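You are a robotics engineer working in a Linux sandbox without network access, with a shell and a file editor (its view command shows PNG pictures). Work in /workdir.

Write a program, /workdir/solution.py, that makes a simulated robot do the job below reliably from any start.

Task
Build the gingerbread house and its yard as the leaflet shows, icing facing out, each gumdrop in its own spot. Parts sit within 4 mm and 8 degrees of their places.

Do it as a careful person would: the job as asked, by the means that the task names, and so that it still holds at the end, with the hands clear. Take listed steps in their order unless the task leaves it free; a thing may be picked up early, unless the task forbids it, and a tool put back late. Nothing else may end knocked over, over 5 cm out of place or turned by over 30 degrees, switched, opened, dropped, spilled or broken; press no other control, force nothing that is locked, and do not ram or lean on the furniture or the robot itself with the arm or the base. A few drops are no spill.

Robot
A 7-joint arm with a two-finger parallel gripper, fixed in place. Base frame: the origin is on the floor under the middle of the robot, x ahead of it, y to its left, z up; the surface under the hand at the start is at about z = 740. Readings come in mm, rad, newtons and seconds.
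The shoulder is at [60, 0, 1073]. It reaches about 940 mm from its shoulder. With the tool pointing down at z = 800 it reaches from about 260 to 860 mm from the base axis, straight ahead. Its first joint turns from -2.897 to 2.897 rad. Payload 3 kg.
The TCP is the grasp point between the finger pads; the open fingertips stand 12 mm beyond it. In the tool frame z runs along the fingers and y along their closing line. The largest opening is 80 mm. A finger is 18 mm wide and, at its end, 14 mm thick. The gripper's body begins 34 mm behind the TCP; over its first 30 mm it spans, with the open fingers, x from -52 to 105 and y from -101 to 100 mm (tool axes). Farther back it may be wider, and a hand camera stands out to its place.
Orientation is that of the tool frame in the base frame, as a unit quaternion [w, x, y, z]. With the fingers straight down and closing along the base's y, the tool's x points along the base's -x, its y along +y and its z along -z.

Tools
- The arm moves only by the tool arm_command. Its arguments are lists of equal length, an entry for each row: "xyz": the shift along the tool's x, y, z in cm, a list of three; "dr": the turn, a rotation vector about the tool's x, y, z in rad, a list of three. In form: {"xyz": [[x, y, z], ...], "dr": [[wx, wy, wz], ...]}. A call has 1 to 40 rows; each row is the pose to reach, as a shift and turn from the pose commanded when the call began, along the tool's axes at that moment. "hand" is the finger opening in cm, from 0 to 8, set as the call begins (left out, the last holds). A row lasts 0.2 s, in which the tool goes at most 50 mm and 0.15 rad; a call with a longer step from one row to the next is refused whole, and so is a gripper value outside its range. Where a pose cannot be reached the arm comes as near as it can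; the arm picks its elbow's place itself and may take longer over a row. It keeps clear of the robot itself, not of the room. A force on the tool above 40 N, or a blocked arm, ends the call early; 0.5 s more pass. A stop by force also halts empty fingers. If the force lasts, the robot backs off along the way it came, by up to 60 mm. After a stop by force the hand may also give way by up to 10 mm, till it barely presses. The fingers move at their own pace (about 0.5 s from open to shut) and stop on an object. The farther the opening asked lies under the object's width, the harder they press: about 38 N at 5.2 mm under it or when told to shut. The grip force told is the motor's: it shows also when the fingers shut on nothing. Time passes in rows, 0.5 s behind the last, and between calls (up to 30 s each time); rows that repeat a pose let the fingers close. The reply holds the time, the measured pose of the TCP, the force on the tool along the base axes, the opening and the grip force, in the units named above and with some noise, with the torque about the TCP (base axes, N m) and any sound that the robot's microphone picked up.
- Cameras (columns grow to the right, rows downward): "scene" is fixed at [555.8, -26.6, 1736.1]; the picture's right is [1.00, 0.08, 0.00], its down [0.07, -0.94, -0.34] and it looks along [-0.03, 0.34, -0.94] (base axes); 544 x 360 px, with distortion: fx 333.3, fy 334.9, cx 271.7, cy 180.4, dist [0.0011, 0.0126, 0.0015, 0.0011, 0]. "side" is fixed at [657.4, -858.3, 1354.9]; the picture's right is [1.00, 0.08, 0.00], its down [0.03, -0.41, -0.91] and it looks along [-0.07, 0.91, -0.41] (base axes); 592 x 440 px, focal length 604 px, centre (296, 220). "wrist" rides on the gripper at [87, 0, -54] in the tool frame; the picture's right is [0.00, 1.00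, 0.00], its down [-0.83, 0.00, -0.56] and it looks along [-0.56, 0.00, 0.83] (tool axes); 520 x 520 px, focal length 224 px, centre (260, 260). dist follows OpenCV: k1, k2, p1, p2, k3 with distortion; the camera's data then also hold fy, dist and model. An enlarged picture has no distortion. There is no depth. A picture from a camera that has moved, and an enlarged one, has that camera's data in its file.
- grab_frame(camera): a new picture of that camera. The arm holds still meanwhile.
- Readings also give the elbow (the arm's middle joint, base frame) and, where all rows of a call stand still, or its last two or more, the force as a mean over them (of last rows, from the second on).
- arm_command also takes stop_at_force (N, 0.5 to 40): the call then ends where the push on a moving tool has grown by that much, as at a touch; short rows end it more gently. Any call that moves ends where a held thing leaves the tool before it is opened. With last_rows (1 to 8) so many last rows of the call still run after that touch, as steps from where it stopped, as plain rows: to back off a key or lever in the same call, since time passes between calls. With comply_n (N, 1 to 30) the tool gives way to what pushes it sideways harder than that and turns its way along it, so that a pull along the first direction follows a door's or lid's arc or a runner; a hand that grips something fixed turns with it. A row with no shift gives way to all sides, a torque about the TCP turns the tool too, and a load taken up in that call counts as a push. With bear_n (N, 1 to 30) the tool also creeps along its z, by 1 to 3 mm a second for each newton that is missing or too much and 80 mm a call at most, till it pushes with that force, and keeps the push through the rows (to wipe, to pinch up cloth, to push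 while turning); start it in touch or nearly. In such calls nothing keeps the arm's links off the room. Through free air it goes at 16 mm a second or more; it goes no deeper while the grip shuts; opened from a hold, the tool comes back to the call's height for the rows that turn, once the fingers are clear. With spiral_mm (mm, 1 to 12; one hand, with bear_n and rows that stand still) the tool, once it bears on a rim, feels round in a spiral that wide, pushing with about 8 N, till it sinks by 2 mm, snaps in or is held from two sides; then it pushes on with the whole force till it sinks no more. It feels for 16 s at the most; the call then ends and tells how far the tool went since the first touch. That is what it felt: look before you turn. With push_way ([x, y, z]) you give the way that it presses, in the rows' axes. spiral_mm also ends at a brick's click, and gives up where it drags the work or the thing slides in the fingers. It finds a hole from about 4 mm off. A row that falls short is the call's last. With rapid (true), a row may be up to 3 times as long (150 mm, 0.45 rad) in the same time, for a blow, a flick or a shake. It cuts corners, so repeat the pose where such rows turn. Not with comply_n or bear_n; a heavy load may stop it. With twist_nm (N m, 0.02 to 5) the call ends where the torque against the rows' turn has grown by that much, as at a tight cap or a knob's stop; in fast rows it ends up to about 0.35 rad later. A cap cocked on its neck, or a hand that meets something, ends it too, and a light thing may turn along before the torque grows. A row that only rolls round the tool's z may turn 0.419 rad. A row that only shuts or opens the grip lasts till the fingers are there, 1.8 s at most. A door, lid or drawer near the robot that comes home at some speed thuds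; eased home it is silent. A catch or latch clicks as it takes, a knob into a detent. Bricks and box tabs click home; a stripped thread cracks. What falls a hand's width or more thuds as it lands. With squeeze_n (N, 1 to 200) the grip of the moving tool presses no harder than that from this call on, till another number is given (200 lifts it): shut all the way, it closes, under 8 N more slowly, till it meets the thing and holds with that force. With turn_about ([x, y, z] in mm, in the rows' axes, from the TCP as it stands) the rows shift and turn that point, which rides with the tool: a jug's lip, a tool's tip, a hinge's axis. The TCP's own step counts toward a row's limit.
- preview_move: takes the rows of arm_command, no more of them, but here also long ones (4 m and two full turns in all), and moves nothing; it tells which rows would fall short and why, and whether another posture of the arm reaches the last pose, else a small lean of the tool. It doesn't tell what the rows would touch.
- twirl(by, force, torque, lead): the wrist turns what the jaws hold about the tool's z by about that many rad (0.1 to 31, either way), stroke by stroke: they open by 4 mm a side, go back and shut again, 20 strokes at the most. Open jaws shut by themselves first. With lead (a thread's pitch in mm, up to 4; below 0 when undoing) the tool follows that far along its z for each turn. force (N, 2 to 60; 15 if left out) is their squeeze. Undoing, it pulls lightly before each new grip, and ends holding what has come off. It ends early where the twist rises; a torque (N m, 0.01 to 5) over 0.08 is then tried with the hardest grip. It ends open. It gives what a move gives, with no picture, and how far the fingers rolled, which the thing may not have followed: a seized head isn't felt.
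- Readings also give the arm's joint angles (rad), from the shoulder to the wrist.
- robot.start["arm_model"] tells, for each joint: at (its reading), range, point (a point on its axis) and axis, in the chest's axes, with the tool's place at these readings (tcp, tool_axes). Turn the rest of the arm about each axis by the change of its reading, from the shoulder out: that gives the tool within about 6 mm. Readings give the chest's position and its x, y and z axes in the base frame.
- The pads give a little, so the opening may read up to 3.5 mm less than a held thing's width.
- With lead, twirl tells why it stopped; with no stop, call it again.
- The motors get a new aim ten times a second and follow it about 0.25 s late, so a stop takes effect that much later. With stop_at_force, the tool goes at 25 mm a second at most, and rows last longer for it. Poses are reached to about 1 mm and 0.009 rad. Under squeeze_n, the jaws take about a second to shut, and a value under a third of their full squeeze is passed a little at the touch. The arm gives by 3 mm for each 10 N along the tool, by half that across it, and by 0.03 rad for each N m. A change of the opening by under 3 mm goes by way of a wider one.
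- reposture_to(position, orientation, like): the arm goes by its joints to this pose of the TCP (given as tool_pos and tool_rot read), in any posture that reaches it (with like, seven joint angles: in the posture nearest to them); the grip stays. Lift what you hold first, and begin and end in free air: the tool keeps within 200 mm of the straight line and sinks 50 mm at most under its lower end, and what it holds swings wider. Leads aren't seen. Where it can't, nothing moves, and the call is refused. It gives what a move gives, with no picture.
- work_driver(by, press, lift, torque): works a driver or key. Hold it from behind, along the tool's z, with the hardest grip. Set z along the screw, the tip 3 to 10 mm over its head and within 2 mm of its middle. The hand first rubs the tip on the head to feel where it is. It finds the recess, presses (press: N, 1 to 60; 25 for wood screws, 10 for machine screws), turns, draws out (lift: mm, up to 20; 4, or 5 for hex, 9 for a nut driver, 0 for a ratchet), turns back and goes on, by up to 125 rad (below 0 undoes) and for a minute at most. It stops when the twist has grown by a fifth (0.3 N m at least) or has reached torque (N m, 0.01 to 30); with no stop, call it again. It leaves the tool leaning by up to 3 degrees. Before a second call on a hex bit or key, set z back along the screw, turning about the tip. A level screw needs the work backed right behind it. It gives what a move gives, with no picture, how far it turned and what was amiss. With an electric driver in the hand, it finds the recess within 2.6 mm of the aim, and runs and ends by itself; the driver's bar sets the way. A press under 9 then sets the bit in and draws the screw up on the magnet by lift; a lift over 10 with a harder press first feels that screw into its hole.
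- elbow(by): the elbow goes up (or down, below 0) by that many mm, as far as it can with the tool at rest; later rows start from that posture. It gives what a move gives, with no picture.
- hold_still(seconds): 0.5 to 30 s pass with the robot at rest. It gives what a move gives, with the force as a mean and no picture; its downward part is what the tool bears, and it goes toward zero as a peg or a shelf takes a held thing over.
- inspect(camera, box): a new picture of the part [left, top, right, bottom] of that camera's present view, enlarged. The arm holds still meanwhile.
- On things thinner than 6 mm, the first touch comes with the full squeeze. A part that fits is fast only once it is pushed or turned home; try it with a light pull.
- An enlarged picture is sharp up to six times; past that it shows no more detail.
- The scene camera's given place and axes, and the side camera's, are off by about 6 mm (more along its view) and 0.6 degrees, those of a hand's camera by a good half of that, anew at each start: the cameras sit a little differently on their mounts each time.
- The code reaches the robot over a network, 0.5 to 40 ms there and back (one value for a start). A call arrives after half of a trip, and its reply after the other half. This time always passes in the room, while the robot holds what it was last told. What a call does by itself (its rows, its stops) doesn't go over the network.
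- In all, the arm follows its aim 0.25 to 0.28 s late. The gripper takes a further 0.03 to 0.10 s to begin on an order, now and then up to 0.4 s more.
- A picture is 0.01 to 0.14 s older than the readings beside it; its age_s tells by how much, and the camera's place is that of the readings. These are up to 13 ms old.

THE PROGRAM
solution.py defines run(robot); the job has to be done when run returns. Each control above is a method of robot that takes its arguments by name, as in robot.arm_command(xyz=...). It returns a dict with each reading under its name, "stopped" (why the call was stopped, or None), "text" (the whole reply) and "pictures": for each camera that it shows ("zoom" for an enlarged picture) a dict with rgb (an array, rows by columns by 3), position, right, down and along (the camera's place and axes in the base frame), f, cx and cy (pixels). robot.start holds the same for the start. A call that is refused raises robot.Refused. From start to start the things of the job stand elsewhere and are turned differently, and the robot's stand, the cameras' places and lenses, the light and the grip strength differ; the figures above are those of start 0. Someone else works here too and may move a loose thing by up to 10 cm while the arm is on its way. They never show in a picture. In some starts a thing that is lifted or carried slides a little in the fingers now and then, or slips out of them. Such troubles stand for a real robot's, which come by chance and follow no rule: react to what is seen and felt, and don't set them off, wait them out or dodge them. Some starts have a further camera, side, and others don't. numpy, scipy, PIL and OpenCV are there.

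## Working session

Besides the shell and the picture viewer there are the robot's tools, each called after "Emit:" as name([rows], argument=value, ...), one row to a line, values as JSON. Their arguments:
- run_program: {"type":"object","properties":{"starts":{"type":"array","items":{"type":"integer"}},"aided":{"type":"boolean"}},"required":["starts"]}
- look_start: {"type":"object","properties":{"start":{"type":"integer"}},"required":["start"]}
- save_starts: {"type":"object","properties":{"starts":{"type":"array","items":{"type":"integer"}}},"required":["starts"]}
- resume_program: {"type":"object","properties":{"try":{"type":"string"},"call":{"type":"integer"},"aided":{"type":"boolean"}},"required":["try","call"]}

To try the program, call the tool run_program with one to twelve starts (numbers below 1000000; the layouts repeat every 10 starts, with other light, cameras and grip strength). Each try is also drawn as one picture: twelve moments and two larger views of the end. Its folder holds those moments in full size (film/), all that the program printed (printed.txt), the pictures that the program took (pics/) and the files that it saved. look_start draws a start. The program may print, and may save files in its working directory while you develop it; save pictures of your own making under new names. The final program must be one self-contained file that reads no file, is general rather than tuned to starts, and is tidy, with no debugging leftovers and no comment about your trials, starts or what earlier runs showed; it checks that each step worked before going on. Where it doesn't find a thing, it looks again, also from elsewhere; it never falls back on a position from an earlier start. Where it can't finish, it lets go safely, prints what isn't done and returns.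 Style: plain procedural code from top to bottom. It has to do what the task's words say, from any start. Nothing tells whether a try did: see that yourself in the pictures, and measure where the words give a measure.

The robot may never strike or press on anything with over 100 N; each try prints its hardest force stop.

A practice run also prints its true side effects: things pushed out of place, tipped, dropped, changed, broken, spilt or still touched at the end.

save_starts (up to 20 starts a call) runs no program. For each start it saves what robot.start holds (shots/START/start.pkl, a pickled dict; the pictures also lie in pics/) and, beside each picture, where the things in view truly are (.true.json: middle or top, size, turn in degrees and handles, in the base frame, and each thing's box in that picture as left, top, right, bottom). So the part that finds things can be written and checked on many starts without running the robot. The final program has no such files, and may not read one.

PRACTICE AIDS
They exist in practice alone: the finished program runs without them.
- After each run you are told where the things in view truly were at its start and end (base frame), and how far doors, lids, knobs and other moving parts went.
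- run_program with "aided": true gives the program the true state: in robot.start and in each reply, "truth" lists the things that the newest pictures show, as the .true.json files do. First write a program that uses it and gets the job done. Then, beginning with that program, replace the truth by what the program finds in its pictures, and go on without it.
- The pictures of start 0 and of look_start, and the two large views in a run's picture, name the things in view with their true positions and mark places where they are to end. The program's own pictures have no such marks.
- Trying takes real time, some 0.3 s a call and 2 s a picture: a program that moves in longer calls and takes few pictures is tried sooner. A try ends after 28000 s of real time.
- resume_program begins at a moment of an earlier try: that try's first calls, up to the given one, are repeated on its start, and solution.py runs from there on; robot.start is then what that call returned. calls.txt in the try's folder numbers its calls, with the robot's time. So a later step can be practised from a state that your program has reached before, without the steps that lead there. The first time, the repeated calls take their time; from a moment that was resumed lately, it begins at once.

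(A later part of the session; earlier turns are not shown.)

View /workdir/v/m.png

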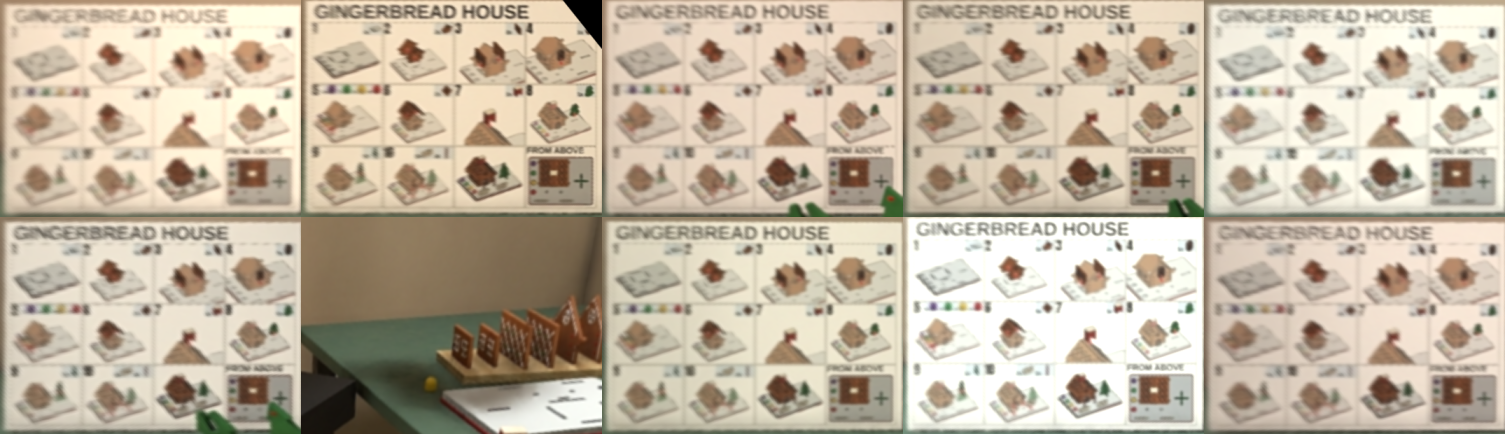

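```bash
cd /workdir && ls -la . src dev runs && cat src/1_kit.py
```

```text
.:
total 48
drwxr-xr-x  9 agent agent 4096 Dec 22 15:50 .
drwxr-xr-x 22 root  root  4096 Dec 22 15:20 ..
drwxr-xr-x  2 agent agent 4096 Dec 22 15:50 dev
-rw-r--r--  1 agent agent  525 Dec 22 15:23 mont.py
drwxr-xr-x  2 agent agent 4096 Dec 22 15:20 pics
drwxr-xr-x  9 agent agent 4096 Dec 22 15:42 runs
drwxr-xr-x 42 agent agent 4096 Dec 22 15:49 shots
-rw-r--r--  1 agent agent 3336 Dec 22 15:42 solution.py
drwxr-xr-x  2 agent agent 4096 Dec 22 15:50 src
drwxr-xr-x  3 agent agent 4096 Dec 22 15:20 start0
drwxr-xr-x  2 agent agent 4096 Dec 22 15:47 v

dev:
total 24
drwxr-xr-x 2 agent agent 4096 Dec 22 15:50 .
drwxr-xr-x 9 agent agent 4096 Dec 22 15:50 ..
-rw-r--r-- 1 agent agent 2128 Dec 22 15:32 an1.py
-rw-r--r-- 1 agent agent 2067 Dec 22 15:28 base0.py
-rw-r--r-- 1 agent agent 1365 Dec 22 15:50 off.py
-rw-r--r-- 1 agent agent  690 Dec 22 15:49 truth.py

runs:
total 36
drwxr-xr-x 9 agent agent 4096 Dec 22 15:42 .
drwxr-xr-x 9 agent agent 4096 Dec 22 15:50 ..
drwxr-xr-x 4 agent agent 4096 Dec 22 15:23 002_start0
drwxr-xr-x 4 agent agent 4096 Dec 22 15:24 003_start0
drwxr-xr-x 4 agent agent 4096 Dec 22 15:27 004_start0
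drwxr-xr-x 4 agent agent 4096 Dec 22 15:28 005_start0
drwxr-xr-x 4 agent agent 4096 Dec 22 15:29 006_start0
drwxr-xr-x 4 agent agent 4096 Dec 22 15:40 007_start3
drwxr-xr-x 4 agent agent 4096 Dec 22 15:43 008_start3

src:
total 36
drwxr-xr-x 2 agent agent  4096 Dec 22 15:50 .
drwxr-xr-x 9 agent agent  4096 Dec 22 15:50 ..
-rw-r--r-- 1 agent agent 10959 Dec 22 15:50 1_kit.py
-rw-r--r-- 1 agent agent 14336 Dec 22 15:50 2_see.py
"""Build the gingerbread house and its yard.

The kit is described by the outlines of its parts.  Things are found by colour, then measured by fitting
their outlines to the edges in the hand camera's pictures.  Lengths are in mm, poses are 4 x 4 matrices.
"""
import itertools
from types import SimpleNamespace

import cv2
import numpy as np
from numpy.linalg import inv, norm
from scipy import ndimage
from scipy.optimize import least_squares
from scipy.spatial.transform import Rotation


# ---------------------------------------------------------------- poses

def frame(x=0, y=0, z=0, yaw=0, pitch=0, roll=0):
    """A pose from a place and from turns in degrees."""
    pose = np.eye(4)
    pose[:3, :3] = Rotation.from_euler("ZYX", [yaw, pitch, roll], degrees=True).as_matrix()
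    pose[:3, 3] = x, y, z
    return pose


def as_pose(step):
    """A pose from six numbers: a shift and a rotation vector."""
    pose = np.eye(4)
    pose[:3, :3] = Rotation.from_rotvec(step[3:]).as_matrix()
    pose[:3, 3] = step[:3]
    return pose


def as_step(pose):
    return np.r_[pose[:3, 3], Rotation.from_matrix(pose[:3, :3]).as_rotvec()]


def moved(pose, points):
    return np.asarray(points, float) @ pose[:3, :3].T + pose[:3, 3]


def raised(pose, height):
    return frame(z=height) @ pose


def unit(vectors):
    return vectors / (norm(vectors, axis=-1, keepdims=True) + 1e-12)


def apart(first, second):
    """The distance and the angle in degrees between two poses."""
    step = as_step(inv(first) @ second)
    return norm(step[:3]), np.degrees(norm(step[3:]))


# ---------------------------------------------------------------- shapes

CELL = 0.5      # grid of a shape's distance map
BORDER = 15     # how far that map reaches beyond the outline
BEVEL = 0.6     # radius of the parts' edges


def mirrored(half):
    return list(half) + [(-x, z) for x, z in reversed(half) if x > 0]


def arc(x, y, radius, start, end, count):
    angles = np.radians(np.linspace(start, end, count))
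    return [(round(x + radius * np.cos(a), 6), y + radius * np.sin(a)) for a in angles]


def rectangle(x, y, width, height):
    return [(x + a * width / 2, y + b * height / 2) for a, b in ((1, -1), (1, 1), (-1, 1), (-1, -1))]


def circle(x, y, diameter):
    return arc(x, y, diameter / 2, 0, 342, 20)


def rounded(width, height, radius):
    corners = rectangle(0, 0, width - 2 * radius, height - 2 * radius)
    return [p for k, (x, y) in enumerate(corners) for p in arc(x, y, radius, 90 * k - 90, 90 * k, 4)]


def spaced(start, end, spacing):
    count = max(1, int(round(norm(end - start) / spacing)))
    return start + (end - start) * ((np.arange(count) + 0.5) / count)[:, None]


def sides(outline):
    """Start, end, direction and outward normal of each side of an anticlockwise outline in x and z."""
    corners = np.insert(np.array(outline, float), 1, 0, axis=1)
    ends = np.roll(corners, -1, axis=0)
    ways = unit(ends - corners)
    return list(zip(corners, ends, ways, np.cross([0, 1, 0], ways)))


def solid(outline, thickness, turned, at):
    corners = np.array(outline, float)
    low, high = corners.min(0), corners.max(0)
    inside = np.zeros(((high - low + 2 * BORDER) / CELL + 1).astype(int)[::-1], np.uint8)
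    cv2.fillPoly(inside, [np.round((corners - low + BORDER) / CELL).astype(np.int32)], 1)
    field = ndimage.distance_transform_edt(1 - inside) - ndimage.distance_transform_edt(inside) + inside
    return SimpleNamespace(field=field.T * CELL, turned=turned, at=at, edges=None,
                           low=np.insert(low, 1, -thickness / 2), high=np.insert(high, 1, thickness / 2))


def slab(outline, thickness=7, at=np.eye(4), spacing=2.5, holes=()):
    """An outline in x and z with a thickness along y.  An edge sample is a point, a direction and two normals."""
    shape = solid(outline, thickness, False, at)
    back = np.array([0, 1.0, 0])
    rims, edges = sides(outline), []
    for k, (start, end, way, out) in enumerate(rims):
        for face in (back, -back):
            edges += [(p + face * thickness / 2, way, out, face) for p in spaced(start, end, spacing)]
        before = rims[k - 1][3]
        if before @ way < -0.4:
            across = back * (thickness / 2 - 1)
            edges += [(p, back, out, before) for p in spaced(start - across, start + across, spacing / 2)]
    for hole in holes:
        for start, end, way, _ in sides(hole):
            edges += [(p - back * thickness / 2, way, -back, -back) for p in spaced(start, end, 3)]
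    shape.edges = np.array(edges) @ at[:3, :3].T
    shape.edges[:, 0] += at[:3, 3]
    shape.points = shape.edges[:, 0]
    return shape


def lathed(profile):
    """A convex profile of radii and heights, turned about z."""
    shape = solid(mirrored(profile), 2 * max(r for r, _ in profile), True, np.eye(4))
    shape.points = np.array([(x, y, z) for r, z in profile for x, y in arc(0, 0, r, 0, 350, 36)])
    return shape


def plate(width, depth, radius, holes=()):
    """A board that lies on the table, with its origin in the middle of its top."""
    return slab(rounded(width, depth, radius), PLATE, frame(z=-PLATE / 2, roll=-90), 5, holes)


def tabbed(half_tab, half_outline):
    return slab(mirrored([(half_tab - 1.2, -TAB), (half_tab, 1.2 - TAB), (half_tab, 0)] + half_outline))


def distance(shape, points):
    """The signed distance from a shape to points given in the axes of its outline."""
    x, y, z = np.moveaxis(points, -1, 0)
    flat = np.stack([np.hypot(x, y) if shape.turned else x, z], -1)
    cells = (flat - shape.low[::2] + BORDER) / CELL
    kept = np.clip(cells, 0, np.array(shape.field.shape) - 1)
    index = np.round(kept).astype(int)
    beside = shape.field[index[..., 0], index[..., 1]] + norm(cells - kept, axis=-1) * CELL
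    if shape.turned:
        return beside
    before = abs(y) - shape.high[1]
    return np.where((beside > 0) & (before > 0), np.hypot(beside, before), np.maximum(beside, before))


def gap(these, those):
    """The least distance between two lists of shapes with their poses, up to BORDER."""
    least = BORDER
    for first, second in ((these, those), (those, these)):
        points = np.vstack([moved(pose, shape.points) for shape, pose in first])
        for shape, pose in second:
            local = moved(inv(pose @ shape.at), points)
            near = ((local > shape.low - BORDER) & (local < shape.high + BORDER)).all(1)
            least = distance(shape, local[near]).min(initial=least)
    return least


def hidden(points, eye, solids):
    """Which points lie behind one of the solids as seen from the eye."""
    covered = np.zeros(len(points), bool)
    for shape, pose in solids:
        inward = inv(pose @ shape.at)
        start = moved(inward, points)
        ray = moved(inward, eye) - start + 1e-9
        crossings = np.sort([(shape.low - start) / ray, (shape.high - start) / ray], axis=0)
        enter, leave = crossings[0].max(1).clip(0), crossings[1].min(1).clip(max=1)
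        hit = (enter < leave) & ~covered
        if hit.any():
            along = np.linspace(enter[hit], leave[hit], 30)[..., None]
            covered[hit] = distance(shape, start[hit] + along * ray[hit]).min(0) < -0.6
    return covered


# ---------------------------------------------------------------- the kit and the leaflet's plan
# A part stands upright along its z with its icing toward -y.  Its origin is at the shoulder over its tab,
# or at its foot if it has no tab.

PLATE = 16
TAB = 9.6
RIDGE = 104
ROOF = 81
HOUSE = frame(-30, 35)
SPOTS = {"purple": 75, "green": 34, "yellow": -7, "red": -48}

HOLES = ([rectangle(-30, y, 60.4, 7.4) for y in (80, -10)] + [rectangle(x, 35, 7.4, 52.4) for x in (-74.5, 14.5)]
         + [rectangle(x, -86, 40.4, 7.4) for x in (-85, 25)] + [circle(x, -47, 10.5) for x in (-61, 1)]
         + [rectangle(-30, -20.5, 20.4, 7.4), rectangle(88, 0, 36.4, 7.4)]
         + [circle(-118, y, 21) for y in SPOTS.values()])

SHAPES = {
    "board": plate(270, 200, 9, HOLES),
    "house rack": plate(150, 270, 5),
    "yard rack": plate(176, 170, 5),
    "leaflet": slab(rectangle(0, 150, 420, 297), 6, frame(roll=-30) @ frame(y=3), 8),
    "gable": tabbed(30, [(48, 0), (48, 34), (55.5, 34), (68.6, 47.3), (63.6, 52.3), (57.6, 46.4), (0, RIDGE)]),
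    "wall": tabbed(26, [(41, 0), (41, 54)]),
    "door": tabbed(10, [(15, 0)] + arc(0, 28, 15, 0, 90, 9)),
    "fence": tabbed(20, [(30, 0), (30, 23), (22.5, 30), (15, 23), (7.5, 30), (0, 23)]),
    "forked tree": tabbed(18, [(30, 0), (15, 36), (24, 36), (10, 64), (5.5, 64), (4, 62.5), (4, 36)]),
    "pointed tree": slab(mirrored([(4, 36), (4, 1.5), (5.5, 0), (30, 0), (15, 36), (24, 36), (10, 64), (15, 64),
                                   (0, 89)])),
    "roof": slab(rectangle(0, ROOF / 2, 118, ROOF)),
    "chimney": slab(mirrored([(0, 13), (13, 0), (16, 0), (16, 41)]), 22),
    "stick": lathed([(3.8, -10)] + [(5, z) for z in np.linspace(-8.8, 48.8, 12)] + [(3.8, 50)]),
    "gumdrop": lathed([(9, 0), (10, 1), (9.7, 5), (9.3, 9), (8.6, 13), (7.4, 16.3), (5.5, 19), (2.8, 20.6), (0.3, 21)]),
}


def roof_place(yaw):
    return HOUSE @ frame(z=RIDGE, yaw=yaw, roll=-45) @ frame(z=-ROOF - 0.4)


# name: kind, the rack that holds it, its place in that rack, its place on the board
PARTS = {
    "back gable": ("gable", "house rack", frame(0, 115), HOUSE @ frame(0, 45, yaw=180)),
    "front gable": ("gable", "house rack", frame(0, 69), HOUSE @ frame(0, -45)),
    "left wall": ("wall", "house rack", frame(0, -115), HOUSE @ frame(-44.5, yaw=-90)),
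    "right wall": ("wall", "house rack", frame(0, -69), HOUSE @ frame(44.5, yaw=90)),
    "door": ("door", "yard rack", frame(-50, 0), HOUSE @ frame(0, -55.5)),
    **{f"{colour} gumdrop": ("gumdrop", None, None, frame(-118, y, -5)) for colour, y in SPOTS.items()},
    "left roof": ("roof", "house rack", frame(0, 23, -10), roof_place(-90)),
    "right roof": ("roof", "house rack", frame(0, -23, -10), roof_place(90)),
    "chimney": ("chimney", None, None, HOUSE @ frame(z=101)),
    "forked tree": ("forked tree", "yard rack", frame(-45, 60), frame(88, 0)),
    "pointed tree": ("pointed tree", "yard rack", frame(45, 60, -10), frame(88, 0, yaw=-90)),
    "left stick": ("stick", "yard rack", frame(5, 0), frame(-61, -47)),
    "right stick": ("stick", "yard rack", frame(55, 0), frame(1, -47)),
    "left fence": ("fence", "yard rack", frame(-45, -60), frame(-85, -86)),
    "right fence": ("fence", "yard rack", frame(45, -60), frame(25, -86)),
}

# The hand, in the tool's axes.
FINGER = slab([(0, 12), (0, -6), (9, -6), (18, -22), (12, -23), (12, -34), (27, -34), (27, -23), (14.3, -5),
               (14.3, 12)], 20, frame(yaw=90))
PALM = slab(mirrored([(32, -100), (21, -42), (18, -34)]), 202, spacing=5)
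FITTINGS = [slab(rectangle(-41, -67, 22, 35), 32),
            slab([(84, -79), (105, -66), (90, -48), (70, -62), (74, -69), (25, -87), (25, -96)], 24),
            lathed([(55, z) for z in range(-270, -99, 17)])]
```

```bash
cd /workdir && cat src/2_see.py
```

```text
# ---------------------------------------------------------------- where things are believed to be

def shape_of(name):
    return SHAPES[PARTS[name][0] if name in PARTS else name]


def pose_of(cell, name):
    """cell.things holds, for each known thing, what carries it and its pose on that."""
    if name == "hand":
        return cell.tool
    carrier, pose = cell.things[name]
    return pose if carrier is None else pose_of(cell, carrier) @ pose


def carried_by(cell, carrier):
    return [name for name, (holder, _) in cell.things.items() if holder == carrier]


def solids_but(cell, names):
    return [(shape_of(name), pose_of(cell, name)) for name in cell.things if name not in names]


def fingers(tool, opening):
    return [(FINGER, tool @ frame(yaw=yaw) @ frame(y=opening / 2)) for yaw in (0, 180)]


def whole_hand(tool, opening):
    return fingers(tool, opening) + [(shape, tool) for shape in [PALM] + FITTINGS]


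# ---------------------------------------------------------------- pictures

def camera_pose(picture):
    axes = Rotation.from_matrix(np.c_[picture["right"], picture["down"], picture["along"]])
    return as_pose(np.r_[picture["position"], axes.as_rotvec()])


def make_view(picture, pose, hand=()):
    smooth = cv2.GaussianBlur(np.asarray(picture["rgb"], np.float32), (0, 0), 0.8)
    slopes = [cv2.Sobel(smooth, -1, dx, 1 - dx, scale=1 / 8) for dx in (1, 0)]
    return SimpleNamespace(rgb=smooth, slopes=slopes, pose=pose, hand=list(hand), focal=picture["f"],
                           centre=np.array([picture["cx"], picture["cy"]]) - 0.5)


def project(view, points):
    local = moved(inv(view.pose), points)
    return local[..., :2] / np.maximum(local[..., 2:], 1e-3) * view.focal + view.centre


def sample(image, pixels, outside=0):
    pixels = np.clip(pixels, -9, 9999).astype(np.float32)
    return cv2.remap(image, pixels, None, cv2.INTER_LINEAR, borderValue=outside)


def look(cell, points=None):
    """A picture from the hand camera, enlarged round the given points."""
    pose, lens = cell.tool @ cell.mount, cell.robot.start["pictures"]["wrist"]
    size = min(np.shape(lens["rgb"])[:2])
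    middle, half = np.full(2, size / 2), size / 2
    if points is not None:
        wide = SimpleNamespace(pose=pose, focal=lens["f"], centre=np.array([lens["cx"], lens["cy"]]))
        pixels = project(wide, points).clip(0, size)
        half = np.clip(np.ptp(pixels, axis=0).max() / 2 + 25, size / 8, half)
        middle = np.clip((pixels.min(0) + pixels.max(0)) / 2, half, size - half)
    reply = cell.robot.inspect(camera="wrist", box=np.r_[middle - half, middle + half].clip(0, size).tolist())
    hand = fingers(cell.tool @ frame(1, 0, 1), cell.reply["width"] - 1) + [(PALM, cell.tool @ frame(2, 0, 2))]
    return make_view(reply["pictures"]["zoom"], pose, hand)


def overview(cell):
    """An undistorted picture from the fixed camera over the table."""
    rows, columns = np.shape(cell.robot.start["pictures"]["scene"]["rgb"])[:2]
    picture = cell.robot.inspect(camera="scene", box=[0, 0, columns, rows])["pictures"]["zoom"]
    return make_view(picture, camera_pose(picture))


# ---------------------------------------------------------------- finding things by colour
# A colour is log(red / green) and log(blue / green), less the table's: a stretch from pale to deep, and a spread.

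COLOURS = {
    "table": ((0, 0.02), (0.07, 0), 0.07),
    "snow": ((0.16, 0.17), (0.22, 0.11), 0.06),
    "cream": ((0.19, 0.09), (0.28, -0.02), 0.06),
    "wood": ((0.31, -0.1), (0.42, -0.24), 0.08),
    "brown": ((0.6, -0.2), (1.1, -0.6), 0.16),
    "fir": ((-0.15, -0.4), (-0.45, -0.65), 0.14),
    "red": ((0.85, 0.05), (1.9, 0.1), 0.22),
    "green": ((-0.5, -0.4), (-1.3, -1.1), 0.2),
    "yellow": ((0.34, -0.8), (0.5, -2.4), 0.22),
    "purple": ((0.45, 0.55), (0.95, 1.25), 0.2),
}


def grid(xs, ys, z):
    return np.array([(x, y, z) for x in xs for y in ys], float)


def ring(width, depth, z, spacing=40):
    corners = np.array([(x, y, z) for x, y in rectangle(0, 0, width, depth)])
    return np.vstack([spaced(a, b, spacing) for a, b in zip(corners, np.roll(corners, 1, axis=0))])


def on_leaflet(xs, ups):
    return moved(frame(roll=60), grid(xs, ups, 0))


# name: search grid, turns to try, and points of the thing with the colour that they show and their weight
PATTERNS = {
    "board": (6, range(0, 180, 5), [("snow", ring(254, 184, 0), 0.4), ("table", ring(300, 230, -8), 0.4),
                                    ("snow", grid((-50, 0, 50), (-30, 30), 0), 0.2)]),
    "house rack": (6, range(0, 180, 5), [("wood", ring(136, 256, 0), 0.35), ("table", ring(174, 294, -8), 0.35),
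                                         ("brown", grid((-30, 30), range(-115, 116, 46), 35), 0.3)]),
    "yard rack": (6, range(0, 360, 6), [("wood", ring(162, 156, 0), 0.45), ("table", ring(200, 194, -8), 0.4),
                                        ("fir", grid((-55, -35, 35, 55), (60,), 25), 0.15)]),
    "leaflet": (8, range(0, 360, 4), [("snow", on_leaflet(range(-200, 201, 50), (8,)), 0.4),
                                      ("snow", on_leaflet((-202, -100, 0, 100, 202), (95, 180)), 0.3),
                                      ("table", grid(range(-200, 201, 80), (-16,), 0), 0.2),
                                      ("table", on_leaflet((-226, 226), (8,)), 0.1)]),
    "chimney": (3, range(0, 180, 15), [("cream", grid((-11, 0, 11), (-6, 6), 41), 0.7),
                                       ("cream", ring(46, 36, 41, 14), -0.7), ("table", ring(90, 90, 20, 30), 0.3)]),
    **{f"{colour} gumdrop": (3, (0,), [(colour, grid((-4, 0, 4), (-4, 0, 4), 10), 0.7),
                                       (colour, ring(36, 36, 10, 12), -0.7), ("table", ring(44, 44, 10, 14), 0.3)])
       for colour in SPOTS},
}


def likeness(view, colour):
    """How well each pixel matches a colour, from 0 to 1.  The table is the greenest large area in view."""
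    logs = np.log(view.rgb + 4)
    tint = logs[..., ::2] - logs[..., 1:2]
    lit = cv2.blur(tint, (5, 5))[view.rgb[..., 1] >= np.percentile(view.rgb[..., 1], 25)]
    greenness = -lit @ [0.62, 0.38]
    pale, deep, spread = COLOURS[colour]
    tint = tint - np.median(lit[greenness >= np.percentile(greenness, 80)], axis=0) - pale
    stretch = np.subtract(deep, pale)
    off = tint - np.clip(tint @ stretch / (stretch @ stretch), 0, 1)[..., None] * stretch
    return (1 / (1 + (norm(off, axis=-1) / spread) ** 4)).astype(np.float32)


def guesses(view, name, level, count=3):
    """The poses at which a thing's colours match a view best, each with its score."""
    step, turns, pattern = PATTERNS[name]
    xs, ys = np.arange(-500, 1250, step), np.arange(-1150, 1150, step)
    floor = np.stack(np.meshgrid(xs, ys, [level], indexing="ij"), -1)[:, :, 0]
    pad = int(max(norm(points[:, :2], axis=1).max() for _, points, _ in pattern) / step) + 2
    layers = []
    for colour, points, weight in pattern:
        match = likeness(view, colour)
        for height in np.unique(points[:, 2]):
            layer = sample(match, project(view, floor + [0, 0, height]), 0.2) * (weight / len(points))
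            layers.append((np.pad(layer, pad), points[points[:, 2] == height]))
    best, best_turn = np.zeros(floor.shape[:2], np.float32), np.zeros(floor.shape[:2])
    for turn in turns:
        score = np.zeros_like(best)
        for layer, points in layers:
            for i, j, _ in np.round(moved(frame(yaw=turn), points) / step).astype(int) + pad:
                score += layer[i:i + len(xs), j:j + len(ys)]
        best_turn[score > best] = turn
        best = np.maximum(best, score)
    found = []
    for _ in range(count):
        peak = np.unravel_index(best.argmax(), best.shape)
        found.append((best[peak], frame(*floor[peak], yaw=best_turn[peak])))
        best[norm(floor - floor[peak], axis=-1) < 10 * step] = 0
    return found


# ---------------------------------------------------------------- measuring things by their edges

def slab_edges(shape, eye):
    """Points, directions and weights of the edges that face the eye.  Creases count less than silhouettes."""
    point, way, first, second = np.moveaxis(shape.edges, 1, 0)
    sight = unit(eye - point)
    facing = np.stack([(first * sight).sum(1), (second * sight).sum(1)])
    cosine = (first * second).sum(1, keepdims=True)
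    crease = (facing.min(0) > 0.03) & (cosine[:, 0] < 0.99)
    grazed = unit(np.cross(way, sight))
    grazed *= np.sign((grazed * (first + second)).sum(1, keepdims=True))
    out = np.where((facing.min(0) > 0.03)[:, None], unit(first + second), grazed)
    point = point + BEVEL * (out - (first + second) / (1 + cosine))
    seen = facing.max(0) > 0.03
    return point[seen], way[seen], np.where(crease, 0.3, 1)[seen]


def lathed_edges(shape, eye):
    """Points, directions and weights along the silhouette of a turned shape."""
    ahead = unit(shape.points.mean(0) - eye)
    rays = shape.points - eye
    flat = rays @ np.linalg.svd(ahead[None])[2][1:].T / (rays @ ahead)[:, None]
    hull = cv2.convexHull((1000 * flat).astype(np.float32), returnPoints=False).ravel()
    hull = np.r_[hull, hull[0]]
    length = np.r_[0, np.cumsum(norm(np.diff(flat[hull], axis=0), axis=1))]
    stations = np.linspace(0, length[-1], 60, endpoint=False)
    point = np.stack([np.interp(stations, length, axis) for axis in shape.points[hull].T], -1)
    return point, unit(np.roll(point, 1, axis=0) - np.roll(point, -1, axis=0)), np.ones(len(point))


def edge_profiles(view, members, pose, others, span):
    """For each edge sample in sight: how strong an edge the picture has across it, pixel by pixel, how many
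    pixels it moves with each of the pose's six freedoms, and its weight.  span is how far the pose may be off."""
    eye, found = view.pose[:3, 3], []
    for shape, at in members:
        point, way, weight = (lathed_edges if shape.turned else slab_edges)(shape, moved(inv(pose @ at), eye))
        found.append((moved(at, point), way @ at[:3, :3].T, weight))
    local, way, weight = (np.concatenate(column) for column in zip(*found))
    pixel = project(view, moved(pose, local))
    seen = ((pixel > 3) & (pixel < np.array(view.rgb.shape[1::-1]) - 4)).all(1)
    seen[seen] = ~hidden(moved(pose, local[seen]), eye, view.hand + others + [(s, pose @ at) for s, at in members])
    if not seen.any():
        return None
    local, way, weight, pixel = local[seen], way[seen], weight[seen], pixel[seen]
    along = unit(project(view, moved(pose, local + 0.1 * way)) - pixel)
    across = along[:, ::-1] * [-1, 1]
    rates = np.stack([((project(view, moved(pose @ as_pose(step), local)) - pixel) * across).sum(1) / 1e-4
                      for step in 1e-4 * np.eye(6)], -1)
    reach = int(min(norm(rates * span, axis=1).max() * 1.5, 150)) + 6
    line = pixel[:, None] + np.arange(-reach, reach + 1)[:, None] * across[:, None]
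    slope = np.stack([sample(image, line) for image in view.slopes], -1)
    strength = (norm(np.einsum("nscd,nd->nsc", slope, across), axis=-1)
                - 0.7 * norm(np.einsum("nscd,nd->nsc", slope, along), axis=-1)).clip(0)
    brightness = sample(view.rgb, line[:, reach - 3:reach + 4]).mean((1, 2))
    return strength / (1.5 + 0.04 * brightness)[:, None], rates, weight


def best_shift(profiles, span):
    """The step within the span, on a grid, that lays the most samples on edges."""
    steps = np.array(list(itertools.product(*[np.linspace(-s, s, 13) if s else [0] for s in span])))
    score = 0
    for strength, rates, weight in profiles:
        blur = np.median(norm(rates * span, axis=1)) / 12 + 0.5
        offsets = np.arange(-int(3 * blur), int(3 * blur) + 1)
        response = ndimage.grey_dilation(strength / (1 + strength), structure=-0.1 * (offsets[None] / blur) ** 2)
        index = np.round(steps @ rates.T + strength.shape[1] // 2).astype(int).clip(0, strength.shape[1] - 1)
        score = score + response[np.arange(len(weight)), index] @ weight
    return steps[np.argmax(score - 0.3 * norm(steps / (span + 1e-9), axis=1))]


def nearest_edges(strength, window):
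    """The offset in pixels and the clearness, from 0 to 1, of the best edge near the middle of each profile."""
    left, middle, right = strength[:, :-2], strength[:, 1:-1], strength[:, 2:]
    offsets = np.arange(middle.shape[1]) - middle.shape[1] // 2
    clear = middle / (1 + middle) * ((middle > left) & (middle >= right))
    chosen = np.arange(len(middle)), np.argmax(clear ** 2 * np.exp(-0.5 * (offsets / window) ** 2), axis=1)
    fraction = 0.5 * (right - left)[chosen] / np.maximum((2 * middle - left - right)[chosen], 1e-6)
    return offsets[chosen[1]] + fraction.clip(-0.5, 0.5), clear[chosen]


def freedoms(x=0, y=0, z=0, roll=0, pitch=0, yaw=0):
    return np.r_[x, y, z, np.radians([roll, pitch, yaw])]


def fit(views, members, pose, others, span, play=None):
    """Fit a rigid group of shapes to views.  The pose is searched within span, then refined within play.
    Returns the pose and the share of the edges in sight that were found."""
    play = span if play is None else play
    searching, rounds, share = span.any(), 3, 0
    while rounds:
        profiles = [edge_profiles(view, members, pose, others, span * searching) for view in views]
        profiles = [profile for profile in profiles if profile]
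        if sum(len(weight) for _, _, weight in profiles) < 12:
            return pose, 0
        rates, weight = (np.concatenate([profile[k] for profile in profiles]) for k in (1, 2))
        if searching:
            pose = pose @ as_pose(best_shift(profiles, span))
            span = span / 3
            searching = np.median(norm(rates * span, axis=1)) > 2
            continue
        offset, clear = np.concatenate([nearest_edges(profile[0], rounds) for profile in profiles], axis=1)
        slopes, step = rates * play, np.zeros(6)
        for scale in (rounds, 1, 0.7, 0.5, 0.5):
            trust = weight * clear ** 2 / (1 + ((offset - slopes @ step) / scale) ** 2)
            step = np.linalg.solve(slopes.T * trust @ slopes + np.eye(6), slopes.T * trust @ offset)
        pose = pose @ as_pose(step * play)
        near = np.maximum(1, 0.4 * norm(rates[:, :3], axis=1))
        share = np.average((abs(offset - slopes @ step) < near) & (clear > 0.4), weights=weight)
        rounds -= 1
    return pose, share
```

```bash
cd /workdir; cat dev/off.py dev/truth.py dev/base0.py; cat solution.py | head -80
```

```text
import glob,pickle,time,sys
for f in sorted(glob.glob('/workdir/src/*.py')): exec(open(f).read())
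exec(open('/workdir/dev/truth.py').read())
np.set_printoptions(suppress=True,precision=2,linewidth=170)
def D(a,b):
    s=as_step(inv(a)@b); return np.r_[s[:3],np.degrees(s[3:])].round(2)
def overlay(view,members,pose,others=(),im=None,k=1):
    if im is None: im=cv2.resize((255*(view.rgb/255)**.7).astype(np.uint8),None,fx=k,fy=k)
    eye=view.pose[:3,3]
    for s,at in members:
        p,w,wt=(lathed_edges if s.turned else slab_edges)(s,moved(inv(pose@at),eye))
        P=moved(pose@at,p);h=hidden(P,eye,view.hand+list(others)+[(s,pose@a) for s,a in members])
        for u,x in zip(project(view,P[~h]),wt[~h]):
            u=np.round((u+.5)*k-.5).astype(int)
            if 0<=u[0]<im.shape[1] and 0<=u[1]<im.shape[0]: im[u[1],u[0]]=(0,255,255) if x==1 else (255,255,0)
    return im
def group(n): return [(shape_of(n),np.eye(4))]+[(SHAPES[p[0]],p[2]) for p in PARTS.values() if p[1]==n]
def sheet(ims,cols,out='/workdir/v/m.png',s=1):
    h=max(i.shape[0] for i in ims);w=max(i.shape[1] for i in ims)
    M=np.zeros((h*-(-len(ims)//cols),w*cols,3),np.uint8)
    for k,i in enumerate(ims): M[k//cols*h:k//cols*h+i.shape[0],k%cols*w:k%cols*w+i.shape[1]]=i
    if s!=1: M=cv2.resize(M,None,fx=s,fy=s,interpolation=cv2.INTER_AREA)
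    cv2.imwrite(out,M[...,::-1])
import json,numpy as np
from scipy.spatial.transform import Rotation as _R
def _f(p,yaw,z):
    T=np.eye(4);T[:3,:3]=_R.from_euler('z',yaw,degrees=True).as_matrix();T[:3,3]=[p[0],p[1],z];return T
def truth(i):
    T={}
    for c in ['scene','wrist','side']:
        for t in json.load(open(f'/workdir/shots/{i%10}/pics/000_{c}.true.json'))['things']: T[(t['name'],tuple(t['centre']))]=t
    g=lambda *s:[t for k,t in T.items() if k[0][:3] in s]
    m=lambda l,z:_f(np.mean([t['centre'] for t in l],0),l[0]['yaw'],z)
    return {'board':m(g('sno'),756),'house rack':m(g('gab','roo','sid'),756),'yard rack':m(g('fen','for','poi'),756),'chimney':m(g('can'),740),'red gumdrop':m(g('red'),740)}
import numpy as np, cv2, pickle
from scipy.spatial.transform import Rotation as Rot
LOG=[]
S={}
def unit(v):
    v=np.asarray(v,float); return v/np.linalg.norm(v)
def pose_of(r):
    T=np.eye(4); q=r['tool_rot']; T[:3,:3]=Rot.from_quat([q[1],q[2],q[3],q[0]]).as_matrix(); T[:3,3]=r['tool_pos']; return T
def mk(R,p):
    T=np.eye(4);T[:3,:3]=R;T[:3,3]=p;return T
def down(yaw,tilt=0):
    # tool x points along yaw(deg); tilt about tool y
    a=np.radians(yaw); x=np.array([np.cos(a),np.sin(a),0]); z=np.array([0,0,-1.]); R=np.c_[x,np.cross(z,x),z]
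    return R@Rot.from_rotvec([0,np.radians(tilt),0]).as_matrix()
def go(robot,T,n=1,step=40,**kw):
    for _ in range(n):
        D=np.linalg.inv(pose_of(S['r']))@T
        w=Rot.from_matrix(D[:3,:3]).as_rotvec(); d=D[:3,3]
        k=int(max(np.linalg.norm(d)/step,np.linalg.norm(w)/0.13))+1
        s=[(i+1)/k for i in range(k)]+[1]
        S['r']=robot.arm_command(xyz=[(d*a/10).tolist() for a in s],dr=[(w*a).tolist() for a in s],**kw)
        E=np.linalg.inv(T)@pose_of(S['r'])
        print('go',T[:3,3].round(),'err',E[:3,3].round(2),Rot.from_matrix(E[:3,:3]).as_rotvec().round(4),S['r']['stopped'],S['r']['joint angles'])
        LOG.append(('move',{k:v for k,v in S['r'].items() if k!='pictures'}))
def shot(robot,name,cam='wrist',box=None):
    r=robot.grab_frame(camera=cam) if box is None else robot.inspect(camera=cam,box=[float(b) for b in box])
    LOG.append((name,r)); return r
def proj(c,P):
    d=np.asarray(P,float)-c['position']; z=d@c['along']
    return np.stack([c['cx']+c['f']*(d@c['right'])/z,c['cy']+c['f']*(d@c['down'])/z],-1)
def save():
    pickle.dump(LOG,open('log.pkl','wb'))
CAMP=np.array([87,0,-54.]);CAMA=unit([-0.56,0,0.83])
def campose(R,target,dist):
    return mk(R,np.array(target)-R@CAMA*dist-R@CAMP)
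def zoomat(robot,name,P,h):
    T=pose_of(S['r']); c=dict(position=T[:3,3]+T[:3,:3]@CAMP,right=T[:3,1],along=T[:3,:3]@CAMA,down=T[:3,:3]@np.cross(CAMA,[0,1,0]),f=224.1,cx=260,cy=260)
    u=np.clip(proj(c,P),h+.01,520-h-.01); shot(robot,name,box=[u[0]-h,u[1]-h,u[0]+h,u[1]+h])
import numpy as np, cv2, pickle
from scipy.spatial.transform import Rotation as Rot
LOG=[]
S={}
def unit(v):
    v=np.asarray(v,float); return v/np.linalg.norm(v)
def pose_of(r):
    T=np.eye(4); q=r['tool_rot']; T[:3,:3]=Rot.from_quat([q[1],q[2],q[3],q[0]]).as_matrix(); T[:3,3]=r['tool_pos']; return T
def mk(R,p):
    T=np.eye(4);T[:3,:3]=R;T[:3,3]=p;return T
def down(yaw,tilt=0):
    # tool x points along yaw(deg); tilt about tool y
    a=np.radians(yaw); x=np.array([np.cos(a),np.sin(a),0]); z=np.array([0,0,-1.]); R=np.c_[x,np.cross(z,x),z]
    return R@Rot.from_rotvec([0,np.radians(tilt),0]).as_matrix()
def go(robot,T,n=1,step=40,**kw):
    for _ in range(n):
        D=np.linalg.inv(pose_of(S['r']))@T
        w=Rot.from_matrix(D[:3,:3]).as_rotvec(); d=D[:3,3]
        k=int(max(np.linalg.norm(d)/step,np.linalg.norm(w)/0.13))+1
        s=[(i+1)/k for i in range(k)]+[1]
        S['r']=robot.arm_command(xyz=[(d*a/10).tolist() for a in s],dr=[(w*a).tolist() for a in s],**kw)
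        E=np.linalg.inv(T)@pose_of(S['r'])
        print('go',T[:3,3].round(),'err',E[:3,3].round(2),Rot.from_matrix(E[:3,:3]).as_rotvec().round(4),S['r']['stopped'],S['r']['joint angles'])
        LOG.append(('move',{k:v for k,v in S['r'].items() if k!='pictures'}))
def shot(robot,name,cam='wrist',box=None):
    r=robot.grab_frame(camera=cam) if box is None else robot.inspect(camera=cam,box=[float(b) for b in box])
    LOG.append((name,r)); return r
def proj(c,P):
    d=np.asarray(P,float)-c['position']; z=d@c['along']
    return np.stack([c['cx']+c['f']*(d@c['right'])/z,c['cy']+c['f']*(d@c['down'])/z],-1)
def save():
    pickle.dump(LOG,open('log.pkl','wb'))
CAMP=np.array([87,0,-54.]);CAMA=unit([-0.56,0,0.83])
def campose(R,target,dist):
    return mk(R,np.array(target)-R@CAMA*dist-R@CAMP)
def zoomat(robot,name,P,h):
    T=pose_of(S['r']); c=dict(position=T[:3,3]+T[:3,:3]@CAMP,right=T[:3,1],along=T[:3,:3]@CAMA,down=T[:3,:3]@np.cross(CAMA,[0,1,0]),f=224.1,cx=260,cy=260)
    u=np.clip(proj(c,P),h+.01,520-h-.01); shot(robot,name,box=[u[0]-h,u[1]-h,u[0]+h,u[1]+h])
def run(robot):
    S['r']=robot.start
    C=pose_of(robot.start); out=open('o.txt','w')
    def to(T,tag,step=40,hold=1,**kw):
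        nonlocal C
        D=np.linalg.inv(C)@T
        w=Rot.from_matrix(D[:3,:3]).as_rotvec(); d=D[:3,3]
        k=int(max(np.linalg.norm(d)/step,np.linalg.norm(w)/0.13))+1
        s=[(i+1)/k for i in range(k)]+[1]*hold
        r=robot.arm_command(xyz=[(d*a/10).tolist() for a in s],dr=[(w*a).tolist() for a in s],**kw)
        C=T.copy(); M=pose_of(r)
        print(tag,(M[:3,3]-C[:3,3]).round(1),(Rot.from_matrix(M[:3,:3]@C[:3,:3].T).as_rotvec()*1000).round(0),r['tool_pos'],file=out)
        LOG.append((tag,(C,M)))
    def by(d,**kw): to(mk(C[:3,:3],C[:3,3]+d),str(d)+str(list(kw.values())),**kw)
    for p,yaw in (([730,-70,950],136),([300,400,950],213.3)):
        to(mk(down(yaw),p),'far')
        by([0,0,0]);by([0,0,0],hold=5)
        for i in range(2): by([0,0,-35],step=15,stop_at_force=8); by([0,0,35])
        for d in (12,6,3,1.5):
            by([0,0,-d],stop_at_force=8); by([0,0,d])
        by([0,0,-12],step=1,stop_at_force=8); by([0,0,12],step=1)
        for i in range(4): by([.4,0,0])
        for i in range(4): by([-.4,0,0])
        for i in range(4): by([0,.4,0])
        for i in range(4): by([0,-.4,0])
    save()
```

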